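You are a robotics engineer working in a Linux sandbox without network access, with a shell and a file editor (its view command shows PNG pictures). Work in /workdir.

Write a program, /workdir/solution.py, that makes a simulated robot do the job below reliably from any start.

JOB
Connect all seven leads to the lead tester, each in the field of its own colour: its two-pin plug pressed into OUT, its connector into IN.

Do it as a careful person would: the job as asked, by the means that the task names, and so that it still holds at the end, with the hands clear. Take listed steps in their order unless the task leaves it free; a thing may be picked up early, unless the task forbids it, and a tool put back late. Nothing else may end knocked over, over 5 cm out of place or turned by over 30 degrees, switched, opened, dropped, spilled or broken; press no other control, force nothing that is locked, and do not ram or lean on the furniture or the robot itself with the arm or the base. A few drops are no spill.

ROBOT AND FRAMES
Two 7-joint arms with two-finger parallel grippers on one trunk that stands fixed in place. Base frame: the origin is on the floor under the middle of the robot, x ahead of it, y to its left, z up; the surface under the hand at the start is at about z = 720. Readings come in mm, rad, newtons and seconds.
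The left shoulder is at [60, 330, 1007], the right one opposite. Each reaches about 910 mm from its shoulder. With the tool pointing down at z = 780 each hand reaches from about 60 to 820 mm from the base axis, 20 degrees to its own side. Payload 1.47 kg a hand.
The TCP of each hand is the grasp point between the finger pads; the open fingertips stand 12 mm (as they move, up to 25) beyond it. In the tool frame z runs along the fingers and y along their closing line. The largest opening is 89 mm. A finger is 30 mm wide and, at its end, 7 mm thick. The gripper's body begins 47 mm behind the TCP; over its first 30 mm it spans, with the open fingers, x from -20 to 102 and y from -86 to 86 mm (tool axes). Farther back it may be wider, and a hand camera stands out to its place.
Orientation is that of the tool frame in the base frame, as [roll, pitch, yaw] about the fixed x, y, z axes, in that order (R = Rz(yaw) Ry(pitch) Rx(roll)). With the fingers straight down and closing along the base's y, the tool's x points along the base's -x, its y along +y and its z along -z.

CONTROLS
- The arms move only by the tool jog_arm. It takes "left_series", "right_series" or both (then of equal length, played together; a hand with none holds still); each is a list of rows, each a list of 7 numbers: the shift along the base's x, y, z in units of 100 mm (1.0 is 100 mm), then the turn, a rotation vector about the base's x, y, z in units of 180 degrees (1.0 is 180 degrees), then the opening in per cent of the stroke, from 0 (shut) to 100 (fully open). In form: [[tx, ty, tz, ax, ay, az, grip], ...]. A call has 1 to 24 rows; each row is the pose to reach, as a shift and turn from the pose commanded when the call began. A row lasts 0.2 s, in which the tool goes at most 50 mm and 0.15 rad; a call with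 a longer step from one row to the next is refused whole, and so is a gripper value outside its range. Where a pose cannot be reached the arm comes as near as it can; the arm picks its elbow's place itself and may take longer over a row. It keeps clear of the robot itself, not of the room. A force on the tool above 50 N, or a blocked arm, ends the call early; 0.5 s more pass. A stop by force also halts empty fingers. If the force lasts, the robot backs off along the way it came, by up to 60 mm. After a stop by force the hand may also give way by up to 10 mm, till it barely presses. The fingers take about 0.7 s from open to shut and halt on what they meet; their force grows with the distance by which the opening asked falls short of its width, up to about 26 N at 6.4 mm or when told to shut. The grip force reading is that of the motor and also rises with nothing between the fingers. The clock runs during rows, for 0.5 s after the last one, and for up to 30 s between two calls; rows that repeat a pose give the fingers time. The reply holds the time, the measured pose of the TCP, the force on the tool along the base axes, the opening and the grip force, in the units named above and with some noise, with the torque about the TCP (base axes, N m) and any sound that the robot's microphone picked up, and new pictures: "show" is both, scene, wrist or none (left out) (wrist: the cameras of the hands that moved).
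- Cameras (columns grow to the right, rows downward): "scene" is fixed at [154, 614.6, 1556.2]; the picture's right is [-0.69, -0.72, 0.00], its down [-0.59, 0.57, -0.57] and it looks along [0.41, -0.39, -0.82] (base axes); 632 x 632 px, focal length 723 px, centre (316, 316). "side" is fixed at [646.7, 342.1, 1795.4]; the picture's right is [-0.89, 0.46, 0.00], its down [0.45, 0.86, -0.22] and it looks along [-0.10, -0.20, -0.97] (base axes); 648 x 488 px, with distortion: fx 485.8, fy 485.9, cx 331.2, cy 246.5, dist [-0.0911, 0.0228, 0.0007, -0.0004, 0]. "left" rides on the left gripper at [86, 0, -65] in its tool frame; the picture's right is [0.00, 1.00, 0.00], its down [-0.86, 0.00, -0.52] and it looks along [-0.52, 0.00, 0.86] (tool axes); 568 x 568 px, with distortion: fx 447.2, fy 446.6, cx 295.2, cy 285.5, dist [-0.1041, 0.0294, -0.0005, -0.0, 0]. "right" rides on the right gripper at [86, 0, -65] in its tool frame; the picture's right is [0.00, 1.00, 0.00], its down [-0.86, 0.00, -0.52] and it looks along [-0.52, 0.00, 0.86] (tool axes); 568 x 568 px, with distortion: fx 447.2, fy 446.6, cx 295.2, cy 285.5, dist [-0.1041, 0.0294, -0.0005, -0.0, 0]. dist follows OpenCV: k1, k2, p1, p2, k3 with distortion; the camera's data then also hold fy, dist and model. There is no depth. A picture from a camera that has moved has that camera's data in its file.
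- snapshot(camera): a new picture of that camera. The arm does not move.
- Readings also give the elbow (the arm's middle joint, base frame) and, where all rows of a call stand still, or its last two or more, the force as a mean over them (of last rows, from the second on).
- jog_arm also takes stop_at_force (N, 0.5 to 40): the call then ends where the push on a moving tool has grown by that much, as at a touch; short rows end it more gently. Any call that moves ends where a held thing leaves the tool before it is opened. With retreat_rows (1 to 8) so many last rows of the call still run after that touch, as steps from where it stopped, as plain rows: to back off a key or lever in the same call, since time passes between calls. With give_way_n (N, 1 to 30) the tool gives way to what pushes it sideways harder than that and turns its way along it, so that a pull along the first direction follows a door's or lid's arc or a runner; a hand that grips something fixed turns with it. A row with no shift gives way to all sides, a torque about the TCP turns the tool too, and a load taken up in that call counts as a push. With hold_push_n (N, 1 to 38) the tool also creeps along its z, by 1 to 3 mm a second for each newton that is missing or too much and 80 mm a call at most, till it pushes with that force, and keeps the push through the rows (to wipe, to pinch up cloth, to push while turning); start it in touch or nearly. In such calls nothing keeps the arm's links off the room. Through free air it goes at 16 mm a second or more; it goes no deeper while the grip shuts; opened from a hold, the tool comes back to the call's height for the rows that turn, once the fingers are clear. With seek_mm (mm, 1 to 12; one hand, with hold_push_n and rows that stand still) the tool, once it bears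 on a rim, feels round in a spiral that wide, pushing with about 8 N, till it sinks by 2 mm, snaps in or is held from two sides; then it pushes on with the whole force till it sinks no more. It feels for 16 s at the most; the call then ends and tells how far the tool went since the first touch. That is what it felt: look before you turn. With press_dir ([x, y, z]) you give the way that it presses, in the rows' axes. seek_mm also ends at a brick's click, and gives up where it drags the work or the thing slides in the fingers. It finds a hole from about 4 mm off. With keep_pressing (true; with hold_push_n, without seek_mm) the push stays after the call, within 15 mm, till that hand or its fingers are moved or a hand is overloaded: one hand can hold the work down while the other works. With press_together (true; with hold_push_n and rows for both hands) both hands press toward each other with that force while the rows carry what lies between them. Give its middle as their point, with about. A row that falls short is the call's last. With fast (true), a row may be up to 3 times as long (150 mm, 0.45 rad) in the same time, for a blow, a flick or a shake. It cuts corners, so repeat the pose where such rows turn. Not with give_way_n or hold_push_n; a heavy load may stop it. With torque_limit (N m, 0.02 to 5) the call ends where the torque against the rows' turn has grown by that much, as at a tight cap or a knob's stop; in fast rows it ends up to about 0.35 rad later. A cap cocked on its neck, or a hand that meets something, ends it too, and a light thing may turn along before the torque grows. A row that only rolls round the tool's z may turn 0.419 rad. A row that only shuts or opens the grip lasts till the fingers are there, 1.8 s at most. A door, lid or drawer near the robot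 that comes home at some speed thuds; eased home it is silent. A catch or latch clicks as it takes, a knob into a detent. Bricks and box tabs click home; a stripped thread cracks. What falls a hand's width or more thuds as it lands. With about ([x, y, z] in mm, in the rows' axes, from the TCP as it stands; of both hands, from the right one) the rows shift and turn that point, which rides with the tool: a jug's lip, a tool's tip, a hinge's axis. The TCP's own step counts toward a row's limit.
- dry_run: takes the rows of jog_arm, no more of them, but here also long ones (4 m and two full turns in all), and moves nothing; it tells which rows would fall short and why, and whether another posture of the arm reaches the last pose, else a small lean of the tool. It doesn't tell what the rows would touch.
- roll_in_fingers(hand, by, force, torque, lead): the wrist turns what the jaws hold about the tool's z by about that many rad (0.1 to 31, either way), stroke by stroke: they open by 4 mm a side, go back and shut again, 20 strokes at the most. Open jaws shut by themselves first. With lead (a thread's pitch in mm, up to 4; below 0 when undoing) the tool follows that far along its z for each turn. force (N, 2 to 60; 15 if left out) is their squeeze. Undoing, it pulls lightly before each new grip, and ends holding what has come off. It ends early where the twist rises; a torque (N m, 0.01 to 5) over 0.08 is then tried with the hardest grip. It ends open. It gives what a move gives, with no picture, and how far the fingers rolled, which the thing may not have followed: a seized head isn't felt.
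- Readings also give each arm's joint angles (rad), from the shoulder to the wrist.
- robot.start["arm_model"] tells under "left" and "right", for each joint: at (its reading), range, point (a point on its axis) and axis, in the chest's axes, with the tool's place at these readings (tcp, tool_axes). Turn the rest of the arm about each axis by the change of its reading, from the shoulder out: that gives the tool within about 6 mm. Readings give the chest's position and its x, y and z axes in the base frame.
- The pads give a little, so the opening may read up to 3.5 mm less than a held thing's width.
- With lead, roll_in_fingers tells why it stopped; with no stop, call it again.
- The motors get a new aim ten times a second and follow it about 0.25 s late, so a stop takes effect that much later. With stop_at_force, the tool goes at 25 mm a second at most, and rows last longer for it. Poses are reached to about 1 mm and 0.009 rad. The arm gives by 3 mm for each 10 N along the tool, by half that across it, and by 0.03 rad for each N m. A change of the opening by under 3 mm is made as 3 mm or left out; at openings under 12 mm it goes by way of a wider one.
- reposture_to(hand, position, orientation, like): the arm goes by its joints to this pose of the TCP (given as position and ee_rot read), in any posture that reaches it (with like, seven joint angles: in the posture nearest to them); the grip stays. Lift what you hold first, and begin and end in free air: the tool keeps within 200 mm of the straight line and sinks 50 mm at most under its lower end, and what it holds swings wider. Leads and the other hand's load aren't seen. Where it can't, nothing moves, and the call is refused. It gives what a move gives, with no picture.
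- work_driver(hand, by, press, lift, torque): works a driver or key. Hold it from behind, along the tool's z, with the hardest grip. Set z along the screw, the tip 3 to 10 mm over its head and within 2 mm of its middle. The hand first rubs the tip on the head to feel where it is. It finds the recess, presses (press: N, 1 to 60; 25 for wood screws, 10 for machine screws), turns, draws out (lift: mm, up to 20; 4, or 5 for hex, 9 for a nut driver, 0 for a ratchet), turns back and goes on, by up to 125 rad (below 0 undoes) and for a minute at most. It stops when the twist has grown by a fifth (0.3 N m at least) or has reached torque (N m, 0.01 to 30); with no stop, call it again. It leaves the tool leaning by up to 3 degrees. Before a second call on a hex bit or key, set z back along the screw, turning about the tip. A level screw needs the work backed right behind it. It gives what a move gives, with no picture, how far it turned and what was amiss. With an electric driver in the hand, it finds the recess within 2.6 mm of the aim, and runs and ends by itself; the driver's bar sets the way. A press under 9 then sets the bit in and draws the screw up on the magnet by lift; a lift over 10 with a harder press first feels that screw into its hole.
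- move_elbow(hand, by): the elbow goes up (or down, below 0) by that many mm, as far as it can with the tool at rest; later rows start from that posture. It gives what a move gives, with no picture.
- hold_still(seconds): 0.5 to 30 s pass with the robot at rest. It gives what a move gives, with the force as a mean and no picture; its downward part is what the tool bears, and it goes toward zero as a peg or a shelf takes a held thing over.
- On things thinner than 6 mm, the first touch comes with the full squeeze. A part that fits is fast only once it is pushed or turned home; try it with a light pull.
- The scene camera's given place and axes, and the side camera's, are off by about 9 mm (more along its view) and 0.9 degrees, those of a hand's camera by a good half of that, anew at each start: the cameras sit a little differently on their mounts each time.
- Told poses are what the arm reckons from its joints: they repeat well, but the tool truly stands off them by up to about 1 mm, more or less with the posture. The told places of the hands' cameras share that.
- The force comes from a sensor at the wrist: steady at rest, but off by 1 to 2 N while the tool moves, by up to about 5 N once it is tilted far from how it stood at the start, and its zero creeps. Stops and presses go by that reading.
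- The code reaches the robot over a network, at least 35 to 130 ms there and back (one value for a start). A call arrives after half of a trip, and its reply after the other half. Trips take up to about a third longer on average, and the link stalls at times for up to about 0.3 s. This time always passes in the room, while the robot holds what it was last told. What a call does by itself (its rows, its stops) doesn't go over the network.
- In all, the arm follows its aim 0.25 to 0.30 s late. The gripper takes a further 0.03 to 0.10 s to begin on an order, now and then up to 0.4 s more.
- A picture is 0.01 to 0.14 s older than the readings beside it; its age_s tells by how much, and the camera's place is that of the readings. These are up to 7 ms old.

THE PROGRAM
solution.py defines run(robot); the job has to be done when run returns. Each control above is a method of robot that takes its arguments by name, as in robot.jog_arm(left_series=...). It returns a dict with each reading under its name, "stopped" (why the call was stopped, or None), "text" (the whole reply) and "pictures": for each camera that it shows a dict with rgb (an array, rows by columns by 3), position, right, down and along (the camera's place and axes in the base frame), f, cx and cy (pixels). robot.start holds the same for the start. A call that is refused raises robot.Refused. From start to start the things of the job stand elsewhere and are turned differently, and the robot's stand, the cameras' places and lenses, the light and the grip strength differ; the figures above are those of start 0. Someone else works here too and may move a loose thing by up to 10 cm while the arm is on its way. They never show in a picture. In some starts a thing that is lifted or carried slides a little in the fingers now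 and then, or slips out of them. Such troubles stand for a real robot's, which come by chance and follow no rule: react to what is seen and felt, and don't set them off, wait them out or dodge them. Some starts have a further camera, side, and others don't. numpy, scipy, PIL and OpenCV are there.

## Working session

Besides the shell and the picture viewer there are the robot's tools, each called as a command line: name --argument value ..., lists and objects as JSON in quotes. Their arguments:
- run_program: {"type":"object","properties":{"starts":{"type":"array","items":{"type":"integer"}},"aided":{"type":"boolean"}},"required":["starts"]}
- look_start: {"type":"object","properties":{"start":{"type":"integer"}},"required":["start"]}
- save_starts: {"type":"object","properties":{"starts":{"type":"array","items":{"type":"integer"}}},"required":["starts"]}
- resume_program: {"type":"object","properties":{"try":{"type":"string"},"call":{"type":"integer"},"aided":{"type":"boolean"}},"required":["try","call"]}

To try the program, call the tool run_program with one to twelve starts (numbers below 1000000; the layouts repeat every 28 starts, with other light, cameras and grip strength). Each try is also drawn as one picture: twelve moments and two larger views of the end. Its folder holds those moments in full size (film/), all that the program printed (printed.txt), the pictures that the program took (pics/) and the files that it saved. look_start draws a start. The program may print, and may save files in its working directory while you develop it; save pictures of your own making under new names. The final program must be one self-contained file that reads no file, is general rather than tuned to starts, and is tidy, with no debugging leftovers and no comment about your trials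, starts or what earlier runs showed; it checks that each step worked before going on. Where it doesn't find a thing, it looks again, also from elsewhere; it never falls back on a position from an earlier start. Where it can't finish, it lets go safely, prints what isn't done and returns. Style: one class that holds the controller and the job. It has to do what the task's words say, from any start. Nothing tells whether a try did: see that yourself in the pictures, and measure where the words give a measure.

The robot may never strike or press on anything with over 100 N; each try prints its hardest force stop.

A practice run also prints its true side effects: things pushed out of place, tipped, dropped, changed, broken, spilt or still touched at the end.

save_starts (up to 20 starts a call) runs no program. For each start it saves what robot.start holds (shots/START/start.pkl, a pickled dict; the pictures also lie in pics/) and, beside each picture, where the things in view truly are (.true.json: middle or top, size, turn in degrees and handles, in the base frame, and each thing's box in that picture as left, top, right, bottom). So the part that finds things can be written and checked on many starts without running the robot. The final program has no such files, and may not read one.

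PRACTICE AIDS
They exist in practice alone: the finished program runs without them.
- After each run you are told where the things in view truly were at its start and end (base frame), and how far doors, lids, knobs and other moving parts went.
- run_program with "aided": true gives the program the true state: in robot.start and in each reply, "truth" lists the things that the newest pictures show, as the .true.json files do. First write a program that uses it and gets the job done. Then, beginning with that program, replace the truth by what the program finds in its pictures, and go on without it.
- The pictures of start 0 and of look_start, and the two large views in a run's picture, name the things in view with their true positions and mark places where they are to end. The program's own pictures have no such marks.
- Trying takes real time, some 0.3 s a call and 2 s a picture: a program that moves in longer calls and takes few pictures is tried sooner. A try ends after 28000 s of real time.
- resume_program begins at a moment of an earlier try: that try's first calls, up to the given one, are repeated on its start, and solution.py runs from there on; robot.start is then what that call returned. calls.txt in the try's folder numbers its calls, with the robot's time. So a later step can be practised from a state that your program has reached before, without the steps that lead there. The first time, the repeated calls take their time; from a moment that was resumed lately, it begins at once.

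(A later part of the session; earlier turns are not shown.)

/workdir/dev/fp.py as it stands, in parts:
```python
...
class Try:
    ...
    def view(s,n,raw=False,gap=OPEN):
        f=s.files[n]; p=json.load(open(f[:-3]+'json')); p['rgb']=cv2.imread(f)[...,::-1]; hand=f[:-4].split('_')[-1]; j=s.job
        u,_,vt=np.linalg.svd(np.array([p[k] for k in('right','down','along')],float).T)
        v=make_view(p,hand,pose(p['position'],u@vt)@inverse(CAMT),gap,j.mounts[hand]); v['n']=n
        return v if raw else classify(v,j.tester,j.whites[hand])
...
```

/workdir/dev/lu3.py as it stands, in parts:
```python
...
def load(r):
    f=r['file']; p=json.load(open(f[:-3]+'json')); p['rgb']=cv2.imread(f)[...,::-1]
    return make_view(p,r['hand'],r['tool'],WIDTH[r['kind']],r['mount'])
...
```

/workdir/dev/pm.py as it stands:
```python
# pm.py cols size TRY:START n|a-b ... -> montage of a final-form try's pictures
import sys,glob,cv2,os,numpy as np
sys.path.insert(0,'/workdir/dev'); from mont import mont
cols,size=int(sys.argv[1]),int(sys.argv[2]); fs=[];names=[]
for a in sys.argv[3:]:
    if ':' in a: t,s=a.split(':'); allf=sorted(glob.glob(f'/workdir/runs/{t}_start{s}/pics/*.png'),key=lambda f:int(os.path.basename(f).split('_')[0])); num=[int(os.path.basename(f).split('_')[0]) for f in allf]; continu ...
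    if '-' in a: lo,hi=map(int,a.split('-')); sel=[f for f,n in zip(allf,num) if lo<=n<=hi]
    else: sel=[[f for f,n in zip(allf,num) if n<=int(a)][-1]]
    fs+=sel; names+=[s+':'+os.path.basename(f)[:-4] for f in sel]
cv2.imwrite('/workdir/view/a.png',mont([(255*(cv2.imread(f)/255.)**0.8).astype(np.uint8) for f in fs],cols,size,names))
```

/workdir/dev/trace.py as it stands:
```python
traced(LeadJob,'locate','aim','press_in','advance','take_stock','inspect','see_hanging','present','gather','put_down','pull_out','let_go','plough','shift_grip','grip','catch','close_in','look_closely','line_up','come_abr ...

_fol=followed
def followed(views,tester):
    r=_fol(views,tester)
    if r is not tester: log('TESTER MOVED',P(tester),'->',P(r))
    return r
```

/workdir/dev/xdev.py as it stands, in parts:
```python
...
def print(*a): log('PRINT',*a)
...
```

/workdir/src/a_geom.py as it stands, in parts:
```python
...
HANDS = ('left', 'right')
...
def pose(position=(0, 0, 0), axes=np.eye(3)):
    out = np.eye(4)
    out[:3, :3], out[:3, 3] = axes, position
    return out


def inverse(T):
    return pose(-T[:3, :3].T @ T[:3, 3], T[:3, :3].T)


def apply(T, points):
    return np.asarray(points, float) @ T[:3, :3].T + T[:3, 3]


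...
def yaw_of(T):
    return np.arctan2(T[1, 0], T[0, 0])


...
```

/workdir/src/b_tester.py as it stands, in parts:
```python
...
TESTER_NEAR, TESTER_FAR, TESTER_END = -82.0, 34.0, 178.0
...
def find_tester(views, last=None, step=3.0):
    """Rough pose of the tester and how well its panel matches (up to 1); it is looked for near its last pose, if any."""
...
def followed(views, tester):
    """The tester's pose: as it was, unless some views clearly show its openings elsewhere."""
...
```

View /workdir/view/a.png

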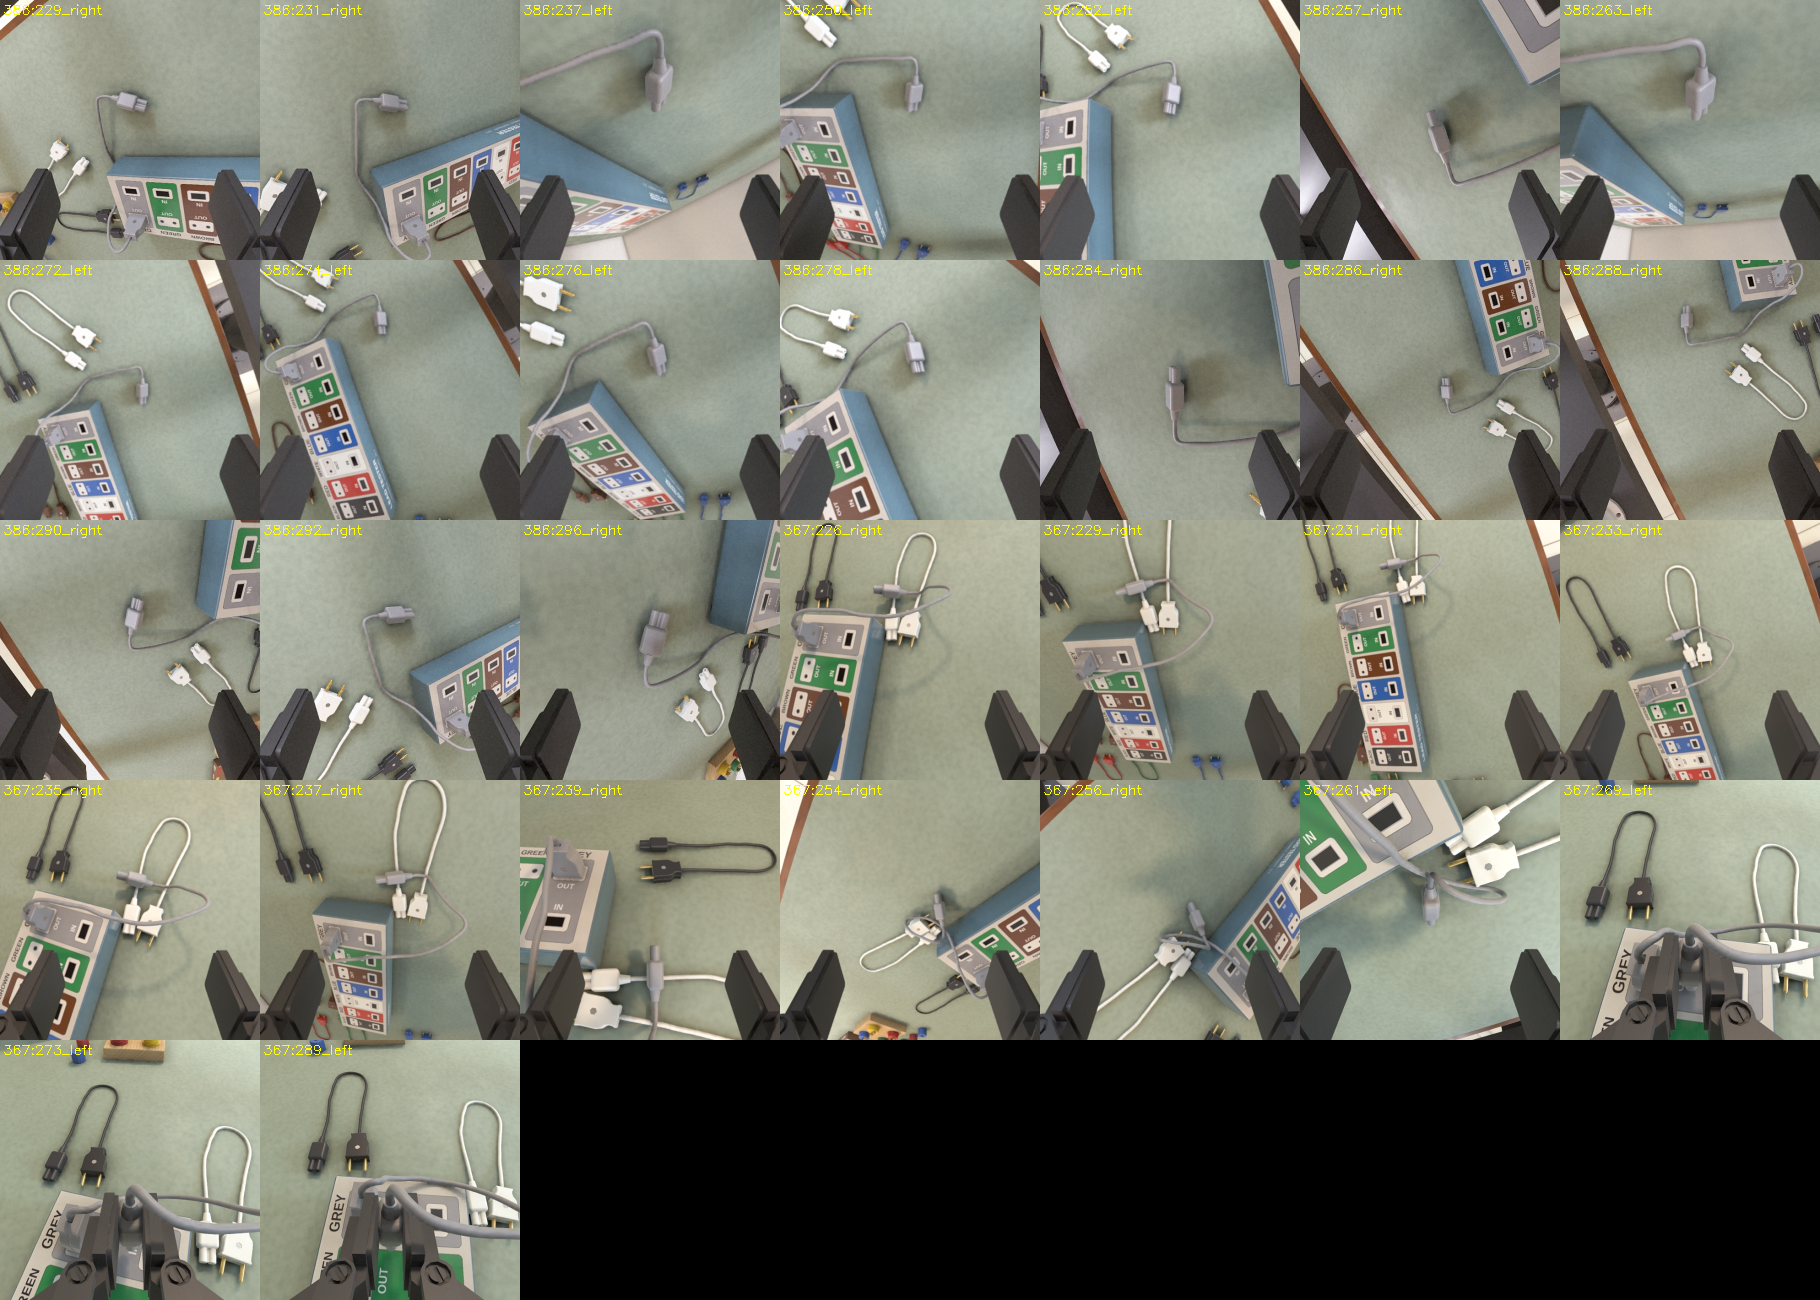

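```bash
cd /workdir && grep -l ">pull_out" runs/*/log.txt | head -30; for f in $(grep -l ">pull_out" runs/*/log.txt); do echo "== $f"; grep -n "^>pull_out" $f | cut -c1-80; done | head -60; cat dev/xdev.py | head -120; cat dev/f38.py; cat dev/sum.py
```

```text
runs/025_start1/log.txt
runs/030_start11/log.txt
runs/032_start49/log.txt
runs/032_start51/log.txt
runs/032_start57/log.txt
runs/032_start59/log.txt
runs/034_start105/log.txt
runs/034_start122/log.txt
runs/037_start133/log.txt
runs/037_start21/log.txt
runs/038_start245/log.txt
runs/038_start6/log.txt
== runs/025_start1/log.txt
341:>pull_out (blue,plug)
== runs/030_start11/log.txt
709:>pull_out (brown,plug)
== runs/032_start49/log.txt
811:>pull_out (black,plug)
839:>pull_out (black,plug)
858:>pull_out (black,plug)
877:>pull_out (black,plug)
896:>pull_out (black,plug)
915:>pull_out (black,plug)
== runs/032_start51/log.txt
232:>pull_out (grey,plug)
== runs/032_start57/log.txt
731:>pull_out (white,plug)
== runs/032_start59/log.txt
300:>pull_out (grey,plug)
870:>pull_out (brown,plug)
== runs/034_start105/log.txt
189:>pull_out (grey,plug)
== runs/034_start122/log.txt
1112:>pull_out (black,plug)
== runs/037_start133/log.txt
313:>pull_out (black,plug)
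338:>pull_out (black,plug)
362:>pull_out (black,plug)
386:>pull_out (black,plug)
410:>pull_out (black,plug)
== runs/037_start21/log.txt
397:>pull_out (black,plug)
423:>pull_out (black,plug)
447:>pull_out (black,plug)
471:>pull_out (black,plug)
== runs/038_start245/log.txt
386:>pull_out (black,plug)
== runs/038_start6/log.txt
272:>pull_out (grey,plug)

import time,pickle,builtins,traceback,os
_log=open('log.txt','w')
np.set_printoptions(precision=1,suppress=True,linewidth=250)
def log(*a): builtins.print(*a,file=_log,flush=True)
def P(T): return f"{T[:3,3]} x={np.round(T[:3,0]*100).astype(int)} z={np.round(T[:3,2]*100).astype(int)}"
def brief(a):
    try: return brief0(a)
    except Exception: return '?'
def brief0(a):
    if isinstance(a,np.ndarray) and a.shape==(4,4): return '<'+P(a)+'>'
    if isinstance(a,dict):
        if 'maps' in a: return 's'
        if 'likeness' in a: return f"fit(like={a['likeness']:.2f} score={a['score']:.0f} {P(a['pose'])})"
        return 'view' if 'rgb' in a else a['hand']+str(a.get('end','')) if 'pick' not in a else 'plan('+a['hand']+' '+a['end'][1]+('' if a['seating'] else '~')+' pick '+P(a['pick'])+' grip '+P(a['grip'])+f" w={a['width']} cost={a['cost']:.1f}"+(' place '+str(a['place']) if 'place' in a else '')+')'
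    if isinstance(a,(list,tuple)):
        if len(a) and isinstance(a[0],dict) and 'rgb' in a[0]: return f'{len(a)}views'
        if len(a) and isinstance(a[0],tuple) and len(a[0])==3 and isinstance(a[0][0],list): return 'legs'
        return '('+','.join(map(brief,a))+')'
    if isinstance(a,float): return f'{a:.2f}'
    if isinstance(a,np.ndarray) and a.size>20: return 'array'
    return str(a)
class Spy:
    def __init__(s,robot,n=0): s.r=robot; s.n=n; s.start=robot.start; s.Refused=robot.Refused; s.truth={}; s.t0=time.time()
    def __getattr__(s,name):
        def call(**kw):
            t=time.time(); s.n+=1
            try: r=getattr(s.r,name)(**kw)
            except s.r.Refused as e: log(f'#{s.n} {name} REFUSED {e}'); raise
            if r.get('truth'): s.truth={x['name']:x for x in r['truth']}
            h=kw.get('hand') or ('left' if 'left_series' in kw else 'right' if 'right_series' in kw else None)
            if name=='hold_still' and kw['seconds']>2: log(f"    #{s.n} hold t={r['time_s']:.0f} real={time.time()-t:.1f}")
            if h and name!='dry_run':
                extra=[l for l in r['text'].split('\n') if not l.startswith(('left','right','chest','time_s'))]
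                log(f"    #{s.n} {name[:3]} {h[0]} n={len(kw.get(h+'_series',[]))} t={r['time_s']:.0f} real={time.time()-t:.1f}/{time.time()-s.t0:.0f} p={r[h+'_position']} F={r[h+'_ft_force']} gap={r[h+'_finger_gap']} q={r[h+'_joint angles']}",*extra)
            return r
        return call
def traced(cls,*names):
    for name in names:
        def wrap(f,name=name):
            def g(s,*a,**k):
                log(f'>{name}',*map(brief,a)); t=time.time()
                try: r=f(s,*a,**k)
                except Setback as e: log(f'<{name} SETBACK {e}'); raise
                if r is not None: log(f'<{name}',brief(r),f'[{time.time()-t:.1f}s]')
                return r
            return g
        if hasattr(cls,name): setattr(cls,name,wrap(getattr(cls,name)))
_look=LeadJob.look
def look(s,hand):
    v=_look(s,hand); n=s.robot.n
    pickle.dump({**{k:v[k] for k in ('rgb','outside','told','pose','hand','tool','gap')},'truth':list(s.robot.truth.values()),'tester':s.tester,'white':s.whites.get(hand)},open(f'v{n:03d}_{hand[0]}.pkl','wb'))
    c=getattr(s,'_colour',None)
    log(f'    #{n} look {hand}',*[f"{k}:{t['centre']} yaw {t['yaw']} tilt {t.get('tilt')}" for k in ('plug','connector') for t in [s.robot.truth.get(f'{c} lead {k}')] if t],*[f"inhand {h[0]} {np.round(apply(inverse(s.held_part(h)),t['centre']))}" for h,o in s.held.items() for t in [s.robot.truth.get('%s lead %s'%o['end'])] if t])
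    return v
LeadJob.look=look
SKIP=('robot','now','chains','recent')
def keep(s): pickle.dump({k:v for k,v in vars(s).items() if k not in SKIP},open(f'state{s.robot.n:03d}.pkl','wb')); log(f'STATE {s.robot.n}')
_put=LeadJob.advance
def advance(s,colour):
    s._colour=colour; keep(s); return _put(s,colour)
LeadJob.advance=advance
_bf=best_fits
def best_fits(*a):
    r=_bf(*a); log('      fits',len(a[0]),a[4:],*[f['kind'][0]+brief(f) for f in r[:2]]); return r
_pol=polished
def polished(*a):
    r=_pol(*a); log('      polished',len(a[0]),P(r)); return r
exec(open('/workdir/dev/trace.py').read())
def resumed(robot,d,n):
    j=LeadJob(Spy(robot,n)); vars(j).update(pickle.load(open(f'/workdir/runs/{d}/state{n:03d}.pkl','rb')))
    j.recent={}; j.chains={h:arm_chain(pickle.load(open(f"/workdir/shots/{int(d.split('start')[1])%28}/start.pkl",'rb')) if 'arm_model' not in robot.start else robot.start,h) for h in HANDS}
    return j
def stock(j):
    log('tester',P(j.tester),{h:brief(m) for h,m in j.mounts.items()})
    for e,p in j.loose.items(): log(e,P(p))
def print(*a): log('PRINT',*a)
def scene(j,cam='scene'):
    r=j.robot.snapshot(camera=cam)['pictures'][cam]['rgb']; pickle.dump({'rgb':cv2.resize(r,(640,640))},open(f'v{j.robot.n:03d}_s.pkl','wb'))
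import signal
class Cap(Exception): pass
_con=LeadJob.connect
def connect(s,colour):
    todo=s.free_ends(colour); _con(s,colour)
    if todo: scene(s)
LeadJob.connect=connect
_adv=LeadJob.advance
FORCE=set()
def advance(s,colour):
    if s.robot.n>520: raise Cap()
    if colour in FORCE and s.free_ends(colour)==[(colour,'connector')] and s.held:
        FORCE.discard(colour); log('FORCED')
        for h in s.held.values(): h['seating']=False
    return _adv(s,colour)
LeadJob.advance=advance
_ps=LeadJob.plan_seating
def plan_seating(s,end):
    if end[0] in TURN and s.laid.count(end)<2: return None
    return _ps(s,end)
LeadJob.plan_seating=plan_seating
TURN=set()
traced(LeadJob,'plan_turning')
def _alarm(*a): raise TimeoutError('watchdog')
def run(robot):
    try: signal.signal(signal.SIGALRM,_alarm); signal.alarm(1100)
    except Exception as e: log('no alarm',e)
    j=LeadJob(Spy(robot))
    try:
        j.take_stock(); p=j.tester[:2,3]; yaw=np.degrees(yaw_of(j.tester)); log('tester',p,yaw)
        if np.linalg.norm(p-(650,93))<8 and yaw<-10: cs=['red','black']
        elif np.linalg.norm(p-(599,118))<8 and abs(yaw+2)<2: cs=['grey','brown','black']
        else: cs=['green','blue','red']; FORCE.update(cs); TURN.update(cs)
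        for c in cs: j.connect(c)
    except Cap: scene(j); log('CAP')
    except Exception: log(traceback.format_exc())
    signal.alarm(0)
    keep(j); log('END',j.undone())
import sys,glob,re,os
for d in sorted(glob.glob(f'/workdir/runs/{sys.argv[1]}_start*'),key=lambda d:int(d.split('start')[1])):
    if not os.path.exists(d+'/log.txt'): print(d,'no log'); continue
    L=open(d+'/log.txt').read().split('\n'); out=[]; n=0; last=''; cur=''
    for l in L:
        m=re.match(r'\s+#(\d+) ',l)
        if m: n=int(m[1])
        m=re.search(r't=(\d+) real=\S+/(\d+)',l)
        if m: last=f'sim {m[1]} real {m[2]}'
        if l.startswith('>advance') and cur!=l: cur=l; out.append(f' | {l.split()[1]}@{n}')
        if l.startswith('>aim'): m=re.search(r'plan\((\w)\w+ (\w)\w+(~?)',l); out.append(' '+m[1].upper()+m[2]+m[3]+('t' if re.search('w=1[45]',l) else 'k' if 'w=3.0' in l else ''))
        if l.startswith('>catch'): out.append(' ^')
        if l.startswith('>present'): out.append('p')
        if l.startswith('>locate'): out.append(' loc')
        if l.startswith('>put_down'): out.append(' down'+l.split()[1][0].upper())
        if l.startswith('>pull_out'): out.append(' PULL')
        if l.startswith('>plough'): out.append(' plough')
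        if l.startswith('>shift_grip'): out.append(' shift')
        if l.startswith('>let_go') and len(out) and out[-1].endswith(']'): out.append(' AFRESH')
        if l.startswith('PRINT') and 'setback:' in l: out.append(f' [{n}:'+l.split('setback: ')[1].replace('stopped in row','row')[:60]+']')
        if 'first touch' in l and 'heard: snap' not in l: out.append(f' <nosnap {n}>')
        if 'heard: snap' in l: out.append('+')
        elif 'heard:' in l: out.append(f" <{n} {l.split('heard: ')[1][:12]}>")
        if l.startswith('TESTER MOVED'): out.append(f' TESTER@{n}')
        if l.startswith('>inspect'): out.append(' INSPECT')
        if l.startswith('Traceback'): out.append(' CRASH')
        if l.startswith('END'): out.append(' '+l)
    s=''.join(out); s=re.sub(r'( \[\d+:the hands cannot get at it\]){2,}',r'\1*',s)
    print(os.path.basename(d),last,n,'calls',s[:int(os.environ.get('W',1500))],'\n')
```

```bash
cd /workdir && for t in 032 034 037 038; do W=3000 python dev/sum.py $t | grep "PULL\|down" | python -c "
import sys,re
for l in sys.stdin:
    parts=l.split('|')
    print(parts[0][:14],*['|'+p[:330] for p in parts[1:] if 'PULL' in p or re.search(r'\+.*down',p)],sep='\n    ')
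"; done
```

```text
032_start49 si
    | black@536 Rp~ Lp ^+ downR loc PULL [625:the hands cannot get at it] loc PULL [641:the hands cannot get at it] AFRESH loc PULL [649:the hands cannot get at it] AFRESH loc PULL [657:the hands cannot get at it] AFRESH loc PULL [665:the hands cannot get at it] AFRESH loc PULL [673:the hands cannot get at it] AFRESH INSPECT END [('b
032_start50 si
032_start51 si
    | grey@36 Rc ^ [92:its hanging end is not in sight] ^ [137:its hanging end is not in sight] AFRESH downR Rc ^+ downR loc PULL <222 pop> ^ [259:its hanging end is not in sight] ^ [300:its hanging end is not in sight] AFRESH downL Lp ^p [366:the fingers have not got it] ^p [395:its hanging end cannot be got at] AFRESH downL 
032_start54 si
032_start56 si
032_start57 si
    | white@368 Rc ^ [425:its hanging end is not in sight] ^ [470:its hanging end is not in sight] AFRESH downR Rc ^+ <nosnap 531> plough <nosnap 545> shift plough <nosnap 562> plough <nosnap 573> [575:it does not go in] downR <580 thud> loc PULL <606 pop> ^p [619:its hanging end cannot be got at] ^p [630:its hanging end cannot be go
032_start59 si
    | grey@37 Rp~ Lp ^ <nosnap 103> plough <nosnap 117> shift [120:the fingers have not got it] ^ [126:the hand cannot lift it] AFRESH downR Rc ^p+ downR loc PULL <236 pop> ^ [283:its hanging end is not in sight] ^ downL [330:row 10 (left hand): the force on the tool changed by as much] ^ [379:its hanging end is not in sight] AFRESH 
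    | brown@543 Lp~k [553:it does not lie as it seemed to] Lc~ Rc ^ TESTER@594+ <nosnap 621> plough <nosnap 635> shift plough <nosnap 652> plough <nosnap 663> [665:it does not go in] downR loc PULL <694 pop> ^p++ 
034_start105 s
    | grey@38 Rp~ Lp ^+ <nosnap 115> plough <nosnap 129> shift [132:the fingers have not got it] loc PULL <153 pop> ^p+ <nosnap 223> plough <nosnap 237> shift+ 
034_start119 s
034_start121 s
034_start122 s
    | black@760 Rc ^+ <nosnap 820> plough <nosnap 834> plough <nosnap 847> plough <nosnap 858> shift [861:the fingers have not got it] <864 thud> loc PULL <881 pop> ^p++ INSPECT END [] 

034_start128 s
037_start0 sim
    | green@39 Lp ^+ downR Rc+ 
    | blue@118 Lp ^p+ downR Rc+ 
    | red@207 Lp ^p+ downR Rc+ END [('grey', 'plug'), ('grey', 'connector'), ('brown', 'plug'), ('brown', 'connector'), ('white', 'plug'), ('white', 'connector'), ('black', 'plug'), ('black', 'connector')] 

037_start1 sim
    | green@39 Lp ^p+ downR Rc+ 
    | blue@120 Lp ^p+ downR Rc+ 
    | red@216 Lp ^p+ downR Rc+ END [('grey', 'plug'), ('grey', 'connector'), ('brown', 'plug'), ('brown', 'connector'), ('white', 'plug'), ('white', 'connector'), ('black', 'plug'), ('black', 'connector')] 

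037_start4 sim
    | green@38 Lp ^p+ downR Rc+ 
    | blue@133 Lp ^p+ downR Rc+ 
    | red@222 Lp ^p+ downR Rc+ END [('grey', 'plug'), ('grey', 'connector'), ('brown', 'plug'), ('brown', 'connector'), ('white', 'plug'), ('white', 'connector'), ('black', 'plug'), ('black', 'connector')] 

037_start8 sim
    | green@36 Lp ^p+ downR Rc+ 
    | blue@123 Lp ^p+ downR Rc+ 
    | red@210 Lp ^+ downR Rc+ END [('grey', 'plug'), ('grey', 'connector'), ('brown', 'plug'), ('brown', 'connector'), ('white', 'plug'), ('white', 'connector'), ('black', 'plug'), ('black', 'connector')] 

037_start11 si
    | green@40 Lp ^+ downR Rc+ 
    | blue@122 Lp ^p+ downR Rc <nosnap 209> plough+ 
    | red@227 Lp ^p+ downR Rc+ END [('grey', 'plug'), ('grey', 'connector'), ('brown', 'plug'), ('brown', 'connector'), ('white', 'plug'), ('white', 'connector'), ('black', 'plug'), ('black', 'connector')] 

037_start21 si
    | black@126 Rp~ Lp ^+ downR Lct <nosnap 220> plough <nosnap 234> plough <nosnap 247> plough <nosnap 258> [260:it does not go in] downL loc Lct [281:it does not lie as it seemed to] loc PULL [294:the hands cannot get at it] AFRESH loc PULL [305:the hands cannot get at it] AFRESH loc PULL [316:the hands cannot get at it] AFRESH loc
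037_start49 si
    | black@111 Rp~ Lp ^+ downR Lct+ END [('grey', 'plug'), ('grey', 'connector'), ('green', 'plug'), ('green', 'connector'), ('brown', 'plug'), ('brown', 'connector'), ('blue', 'plug'), ('blue', 'connector'), ('white', 'plug'), ('white', 'connector')] 

037_start77 si
    | black@113 Rp~ Lp ^+ downR Lct [197:it does not lie as it seemed to] Lct+ END [('grey', 'plug'), ('grey', 'connector'), ('green', 'plug'), ('green', 'connector'), ('brown', 'plug'), ('brown', 'connector'), ('blue', 'plug'), ('blue', 'connector'), ('white', 'plug'), ('white', 'connector')] 

037_start105 s
    | black@129 Rp~ Lp ^+ downR Lct+ END [('grey', 'plug'), ('grey', 'connector'), ('green', 'plug'), ('green', 'connector'), ('brown', 'plug'), ('brown', 'connector'), ('blue', 'plug'), ('blue', 'connector'), ('white', 'plug'), ('white', 'connector')] 

037_start133 s
    | black@137 Rp~ Lp ^+ downR Lct [224:the fingers have not got it] loc PULL [240:the hands cannot get at it] AFRESH loc PULL [251:the hands cannot get at it] AFRESH loc PULL [262:the hands cannot get at it] AFRESH loc PULL [273:the hands cannot get at it] AFRESH loc PULL [284:the hands cannot get at it] AFRESH END [('grey', 'plug'
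037_start329 s
    | black@116 Rp~ Lp ^ <nosnap 179> plough+ downR Lct+ END [('grey', 'plug'), ('grey', 'connector'), ('green', 'plug'), ('green', 'connector'), ('brown', 'plug'), ('brown', 'connector'), ('blue', 'plug'), ('blue', 'connector'), ('white', 'plug'), ('white', 'connector')] 

038_start2 sim
    | green@40 Lp ^p+ downR loc Lc~ downL Rc+ 
    | blue@158 Lp ^p+ downR loc Lc~ downL Rc+ 
    | red@286 Lp~ Lp ^+ downR loc Lc~ downL Rc+ END [('grey', 'plug'), ('grey', 'connector'), ('brown', 'plug'), ('brown', 'connector'), ('white', 'plug'), ('white', 'connector'), ('black', 'plug'), ('black', 'connector')] 

038_start3 sim
    | green@37 Lp ^p+ downR loc Rc~ downR Rc+ 
    | blue@150 Lp ^p+ downR loc Lc~ downL Rc+ 
    | red@267 Lp~ Lp ^+ downR loc Lc~ downL Rc+ END [('grey', 'plug'), ('grey', 'connector'), ('brown', 'plug'), ('brown', 'connector'), ('white', 'plug'), ('white', 'connector'), ('black', 'plug'), ('black', 'connector')] 

038_start5 sim
    | green@38 Lp ^p+ downR loc Lc~ downL Rc <nosnap 144> plough+ 
    | blue@162 Lp ^p+ downR loc Lc~ downL Rc <nosnap 272> plough+ 
    | red@290 Lp~ Lp ^p+ downR loc Lc~ downL Rc+ END [('grey', 'plug'), ('grey', 'connector'), ('brown', 'plug'), ('brown', 'connector'), ('white', 'plug'), ('white', 'connector'), ('black', 'plug'), ('black', 'connector')] 

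038_start6 sim
    | grey@39 Rc ^+ <nosnap 92> plough <nosnap 106> shift plough <nosnap 123> plough <nosnap 134> [136:it does not go in] downR Rc downR loc PULL <218 pop stops so> ^p+ <nosnap 274> plough+ 
038_start21 si
    | black@134 Rp~ Lp ^+ downR Lct <nosnap 228> plough+ END [('grey', 'plug'), ('grey', 'connector'), ('green', 'plug'), ('green', 'connector'), ('brown', 'plug'), ('brown', 'connector'), ('blue', 'plug'), ('blue', 'connector'), ('white', 'plug'), ('white', 'connector')] 

038_start49 si
    | black@130 Rp~ Lp ^+ downR Lct <nosnap 224> plough+ END [('grey', 'plug'), ('grey', 'connector'), ('green', 'plug'), ('green', 'connector'), ('brown', 'plug'), ('brown', 'connector'), ('blue', 'plug'), ('blue', 'connector'), ('white', 'plug'), ('white', 'connector')] 

038_start133 s
    | black@135 Rp~ Lp ^ TESTER@196+ downR Lct TESTER@225+ END [('grey', 'plug'), ('grey', 'connector'), ('green', 'plug'), ('green', 'connector'), ('brown', 'plug'), ('brown', 'connector'), ('blue', 'plug'), ('blue', 'connector'), ('white', 'plug'), ('white', 'connector')] 

038_start161 s
    | black@134 Rp~ Lp ^+ downR Lct+ END [('grey', 'plug'), ('grey', 'connector'), ('green', 'plug'), ('green', 'connector'), ('brown', 'plug'), ('brown', 'connector'), ('blue', 'plug'), ('blue', 'connector'), ('white', 'plug'), ('white', 'connector')] 

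038_start189 s
    | black@125 Rp~ Lp ^+ downR Lct+ END [('grey', 'plug'), ('grey', 'connector'), ('green', 'plug'), ('green', 'connector'), ('brown', 'plug'), ('brown', 'connector'), ('blue', 'plug'), ('blue', 'connector'), ('white', 'plug'), ('white', 'connector')] 

038_start245 s
    | black@110 Rp~ Lp ^+ downR Lct <nosnap 202> plough <nosnap 216> plough <nosnap 229> plough <nosnap 240> [242:it does not go in] downL <248 thud> Lct downL loc PULL <294 pop> ^p [337:the fingers have not got it] ^p+ downR Lct+ END [('grey', 'plug'), ('grey', 'connector'), ('green', 'plug'), ('green', 'connector'), ('brown', 'plug
038_start273 s
    | black@109 Rp~ Lp ^+ downR Lct+ END [('grey', 'plug'), ('grey', 'connector'), ('green', 'plug'), ('green', 'connector'), ('brown', 'plug'), ('brown', 'connector'), ('blue', 'plug'), ('blue', 'connector'), ('white', 'plug'), ('white', 'connector')] 

038_start301 s
    | black@105 Rp~ Lp ^+ downR Lct+ END [('grey', 'plug'), ('grey', 'connector'), ('green', 'plug'), ('green', 'connector'), ('brown', 'plug'), ('brown', 'connector'), ('blue', 'plug'), ('blue', 'connector'), ('white', 'plug'), ('white', 'connector')] 
```

```bash
cd /workdir && cat > dev/tm.py <<'EOF'
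exec(open('/workdir/dev/fp.py').read())
for d in sorted(glob.glob('/workdir/runs/0*_start*')):
    t,st=os.path.basename(d).split('_start')
    if t not in sys.argv[1:]: continue
    T=Try(t,int(st)); j=T.job
    ns=[n for n in T.nums if T.files[n][:-4].split('_')[-1] in HANDS][-4:]
    f,m=find_tester([T.view(n,raw=True) for n in ns])
    mid=X*(TESTER_NEAR+TESTER_FAR)/2
    print(t,st,'moved',(apply(f,mid)-apply(j.tester,mid))[:2].round(),'turn',round(np.degrees(yaw_of(f)-yaw_of(j.tester))),'match',round(m,2),flush=True)
EOF
(OMP_NUM_THREADS=1 python dev/tm.py 039 > /tmp/a1 & OMP_NUM_THREADS=1 python dev/tm.py 040 > /tmp/a2; wait); cat /tmp/a1 /tmp/a2
```

```text
039 336 moved [-0.  0.] turn 0 match 0.57
039 337 moved [-0.  0.] turn 0 match 0.57
039 338 moved [-1. -0.] turn -1 match 0.55
039 343 moved [-0. -0.] turn 0 match 0.63
039 344 moved [-2. -0.] turn 1 match 0.55
039 345 moved [-1. -0.] turn 0 match 0.61
039 346 moved [-0. -1.] turn 0 match 0.58
039 347 moved [-31.  -8.] turn -11 match 0.61
039 348 moved [ 1. -1.] turn 1 match 0.61
039 354 moved [-1. -1.] turn 0 match 0.57
039 355 moved [-1.  0.] turn -1 match 0.58
039 356 moved [-0. -0.] turn 0 match 0.58
040 367 moved [-64. -39.] turn -17 match 0.66
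040 368 moved [-1. -0.] turn 0 match 0.55
040 369 moved [-0. -0.] turn -1 match 0.6
040 370 moved [ 0. -1.] turn 0 match 0.6
040 377 moved [-2. -1.] turn -1 match 0.62
040 378 moved [-1.  0.] turn -1 match 0.58
040 379 moved [-1.  0.] turn 0 match 0.59
040 380 moved [-1. -1.] turn 0 match 0.61
040 381 moved [-1. -0.] turn -1 match 0.59
040 385 moved [ 0. -1.] turn 0 match 0.55
040 386 moved [-1. -0.] turn -1 match 0.58
040 387 moved [-1. -1.] turn 0 match 0.62
```

```bash
cd /workdir && cat > dev/st.py <<'EOF'
# list snapshots followed by a short pattern: aim -> jog, jog (stopped), withdraw
import sys,re
for a in sys.argv[1:]:
    t,s=a.split(':'); L=[l.split() for l in open(f'/workdir/runs/{t}_start{s}/calls.txt') if re.match(r'\d+ ',l)]
    print(a,' '.join(f"{l[0]}{'' if l[3]=='jog_arm' else l[3][0].upper()}" if l[3]!='jog_arm' else '.' for l in L)[:2600])
EOF
python dev/st.py 039:347 039:338 | sed 's/ \././g'; ls runs/039_start347/pics | tr '\n' ' ' | cut -c1-1800
```

```text
039:347 1R 2R. 4S. 6S. 8S. 10S 11R. 13S. 15S. 17S. 19S. 21S. 23S. 25S. 27S. 29R. 31S. 33R. 35S. 37S. 39S. 41R. 43S..... 49H....... 57S. 59S. 61R. 63S..... 69R 70R 71R. 73S 74H 75S 76H 77S 78H 79S 80H 81S 82S. 84R. 86S 87S. 89S........... 101S....... 109R 110R 111R 112R 113R 114R. 116S....... 124R. 126S..... 132R 133R. 135S 136H 137S 138H 139S 140H 141S 142H 143S 144S. 146S 147S. 149S.......... 160S....... 168R. 170S.... 175R 176R 177R 178R 179R 180R... 184R 185R. 187S..... 193H....... 201S. 203S. 205S....... 213S. 215S. 217S. 219S. 221S. 223R. 225S....... 233S. 235S. 237S. 239S. 241S. 243R 244R. 246S..... 252R. 254S 255H 256S 257H 258S 259H 260S 261H 262S 263S. 265R. 267S 268S. 270S....... 278R 279R 280R 281R 282R... 286S....... 294R. 296S....... 304R. 306S..... 312R 313R 314R 315R 316R. 318S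 319H 320S 321H 322S 323H 324S 325H 326S 327S. 329S 330S. 332R. 334S 335H 336S 337H 338S 339S. 341S 342S. 344S....... 352R 353R 354R... 358S....... 366R. 368S... 372S................. 390S..... 396R 397R 398R 399R. 401S 402H 403S 404H 405S 406H 407S 408H 409S 410S. 412R. 414S 415S. 417S....... 425R 426R 427R... 431S.... 436R 437R 438R 439R 440R 441R... 445R. 447S....... 455R. 457S..... 463R 464R 465R. 467S 468H 469S 470H 471S 472H 473S 474H 475S 476S. 478S 479S. 481R. 483S 484H 485S 486H 487S 488H 489S 490H 491S 492S. 494S 495S. 497S....... 505R 506R 507R... 511S...... 518R. 520S....... 528S..... 534R. 536S 537H 538S 539H 540S 541H 542S 543H 544S 545H 546S 547H 548S 549S. 551R. 553S 554S. 556S....... 564R 565R.. 568R 569R 570R 571R 572R 573R. 575S...... 582R. 584S....... 592R. 594S. 596S 597R 598R. 600S. 602S 603R
039:338. 2R 3R. 5S. 7S. 9S. 11S 12R. 14S. 16S. 18S. 20S. 22S. 24S. 26S. 28S. 30R. 32S. 34R. 36S. 38S. 40S. 42R. 44S...... 51S 52H 53S 54H 55S 56H 57S 58H 59S 60H 61S 62H 63S 64H 65S 66H 67S 68S. 70R. 72S 73S. 75S....... 83R 84R 85R 86R... 90S....... 98R. 100S....... 108R. 110S..... 116R 117R. 119S 120H 121S 122H 123S 124H 125S 126H 127S 128S. 130R. 132S 133S.. 136S 137H 138S 139H 140S 141S. 143S 144S. 146S....... 154R 155R 156R 157R... 161S....... 169R. 171S....... 179R 180R. 182S..... 188H....... 196S. 198S. 200S...... 207S 208H 209S 210H 211S 212H 213S 214H 215S 216S. 218R. 220S 221S. 223S....... 231R 232R 233R... 237S....... 245R. 247S....... 255R. 257S..... 263R 264R 265R. 267S 268H 269S 270H 271S 272H 273S 274H 275S 276S. 278R. 280S 281S.. 284S 285H 286S 287H 288S 289H 290S 291H 292S 293S. 295S 296S. 298S....... 306R 307R 308R 309R... 313S.... 318R 319R 320R 321R 322R... 326R. 328S....... 336S....... 344S. 346S. 348S. 350S. 352S....... 360S. 362S. 364S. 366S.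 368S..... 374H....... 382S. 384S. 386R. 388S..... 394R 395R 396R 397R. 399S 400H 401S 402H 403S 404H 405S 406H 407S 408S. 410R. 412S 413S 414R 415R 416R. 418S....... 426R 427R... 431S...... 438R. 440S....... 448R. 450S..... 456H....... 464R. 466S. 468S. 470R. 472S..... 478R 479R. 481S 482H 483S 484H 485S 486H 487S 488H 489S 490S. 492R. 494S 495S. 497S....... 505R 506R 507R 508R.. 511R 512R 513R 514R 515R. 517S...... 524R. 526S....... 534S. 536S. 538S. 540S. 542S. 544S. 546S. 548S. 550S..... 556R 557R 558R. 560S 561H 562S 563H 564S 565H 566S 567H 568S 569H 570S 571H 572S 573S. 575R. 577S 578S. 580S....... 588R 589R.. 592R 593R 594R 595R. 597S...... 604R. 606S....... 614R. 616S. 618S 619R 620R. 622S. 624S 625R
000_left.json 000_left.png 000_right.json 000_right.png 000_scene.json 000_scene.png 000_side.json 000_side.png 005_left.json 005_left.png 007_left.json 007_left.png 009_left.json 009_left.png 012_left.json 012_left.png 015_right.json 015_right.png 018_right.json 018_right.png 020_right.json 020_right.png 022_right.json 022_right.png 025_right.json 025_right.png 027_right.json 027_right.png 030_right.json 030_right.png 032_right.json 032_right.png 037_left.json 037_left.png 042_left.json 042_left.png 045_left.json 045_left.png 047_left.json 047_left.png 053_right.json 053_right.png 072_right.json 072_right.png 074_right.json 074_right.png 080_left.json 080_left.png 092_left.json 092_left.png 094_left.json 094_left.png 096_left.json 096_left.png 099_left.json 099_left.png 101_left.json 101_left.png 102_right.json 102_right.png 106_right.json 106_right.png 107_left.json 107_left.png 110_right.json 110_right.png 125_left.json 125_left.png 142_right.json 142_right.png 153_left.json 153_left.png 164_left.json 164_left.png 166_left.json 166_left.png 168_left.json 168_left.png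 170_left.json 170_left.png 172_left.json 172_left.png 173_right.json 173_right.png 175_right.json 175_right.png 176_left.json 176_left.png 179_right.json 179_right.png 192_left.json 192_left.png 203_right.json 203_right.png 221_left.json 221_left.png 237_left.json 237_left.png 239_left.json 239_left.png 241_left.json 241_left.png 250_left.json 250_left.png 252_left.json 252_left.png 254_left.json 254_left.png 257_left.json 257_left.png 259_left.json 259_left.png 263_left.json 263_left.png 271_left.json 271_left.png 273_left.json 273_left.png 276_left.json 276_left.png 278_left.json 278_left.png 280_left.json 280_left.png 285_right.json 285_right.png 294_right.json 294_right.png 296_right.json 296_right.p
```

```bash
cd /workdir && python dev/pm.py 8 225 039:347 215-290 039:338 385-450
```

```text
(no output)
```

View /workdir/view/a.png

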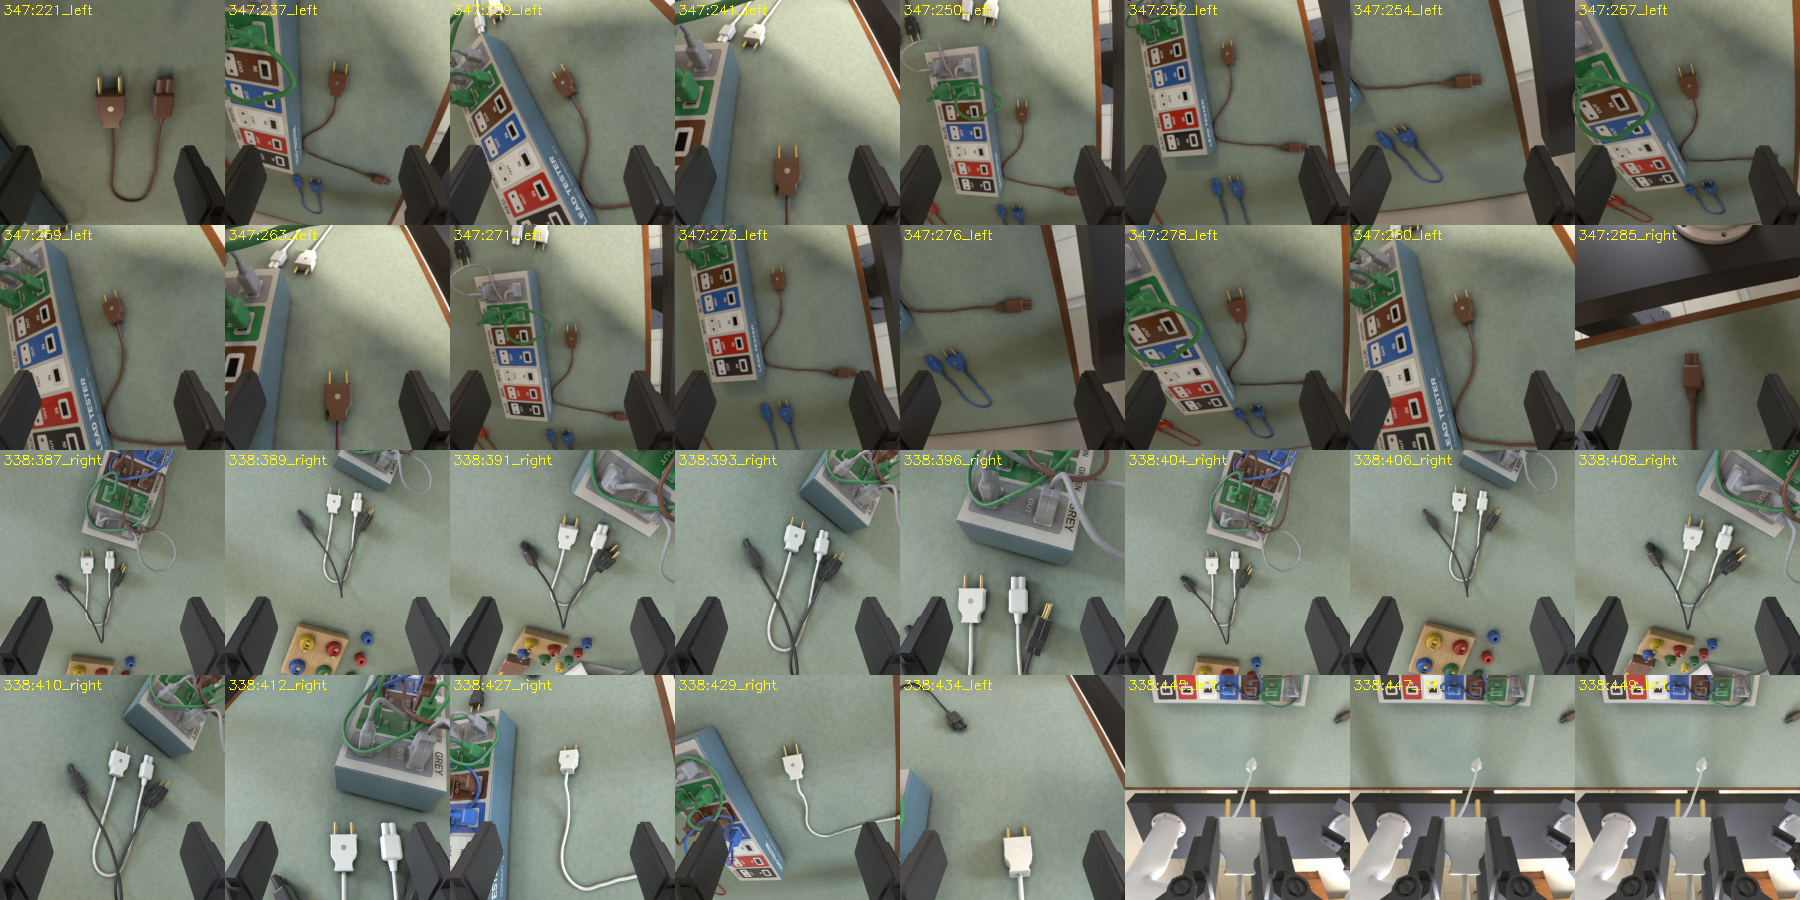

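```bash
cd /workdir && cat > dev/tf.py <<'EOF'
exec(open('/workdir/dev/fp.py').read())
import time
for d in sorted(glob.glob('/workdir/runs/0*_start*')):
    t,st=os.path.basename(d).split('_start')
    if t not in sys.argv[1:]: continue
    T=Try(t,int(st)); j=T.job; ns=[n for n in T.nums if T.files[n][:-4].split('_')[-1] in HANDS][16:]
    # pairs of close looks: the same hand, cameras about 280 mm from one place near the table
    def place(n):
        p=json.load(open(T.files[n][:-3]+'json')); u,_,vt=np.linalg.svd(np.array([p[k] for k in('right','down','along')],float).T)
        tool=pose(p['position'],u@vt)@inverse(CAMT); return np.array(p['position'])+280*tool[:3,:3]@np.array([-np.sin(0.38),0,np.cos(0.38)]),np.array(p['position'])
    P={n:place(n) for n in ns}; out=[]; tester=j.tester; t0=time.time()
    for a,b in zip(ns,ns[1:]):
        if np.linalg.norm(P[a][0]-P[b][0])<8 and np.linalg.norm(P[a][1]-P[b][1])>100 and P[a][0][2]<800:
            new=followed([T.view(a,raw=True),T.view(b,raw=True)],tester)
            out.append('.' if new is tester else f'[{a}:{(new-j.tester)[:2,3].round()} {np.degrees(yaw_of(new)-yaw_of(j.tester)):.0f}]'); tester=new
    print(t,st,''.join(out),f'{(time.time()-t0)/max(len(out),1):.1f}s',flush=True)
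EOF
(OMP_NUM_THREADS=1 python dev/tf.py 039 > /tmp/a1 & OMP_NUM_THREADS=1 python dev/tf.py 040 > /tmp/a2; wait); cat /tmp/a1 /tmp/a2
```

```text
039 336 .. 0.6s
039 337 ... 0.6s
039 338 ...[427:[ 3. -1.] -0]... 0.5s
039 343 ..... 0.5s
039 344 .. 0.5s
039 345 .. 0.6s
039 346 .. 0.5s
039 347 .[237:[-31. -11.] -11].. 0.6s
039 348 ......... 0.5s
039 354 .... 0.6s
039 355 ... 0.6s
039 356 ..... 0.5s
040 367 ....[226:[-25.  -9.] -9]..[323:[-15. -12.] -6]....[395:[-24. -11.] -9]............................[1467:[-64. -47.] -18].... 0.5s
040 368 .... 0.5s
040 369 ............. 0.5s
040 370 .... 0.5s
040 377 .. 0.6s
040 378 .. 0.5s
040 379 . 0.5s
040 380 ...... 0.5s
040 381 . 0.5s
040 385 ........ 0.5s
040 386 ....[250:[-2.  3.] 0]..[309:[ 0. -1.] -0].......... 0.5s
040 387 .. 0.5s
```

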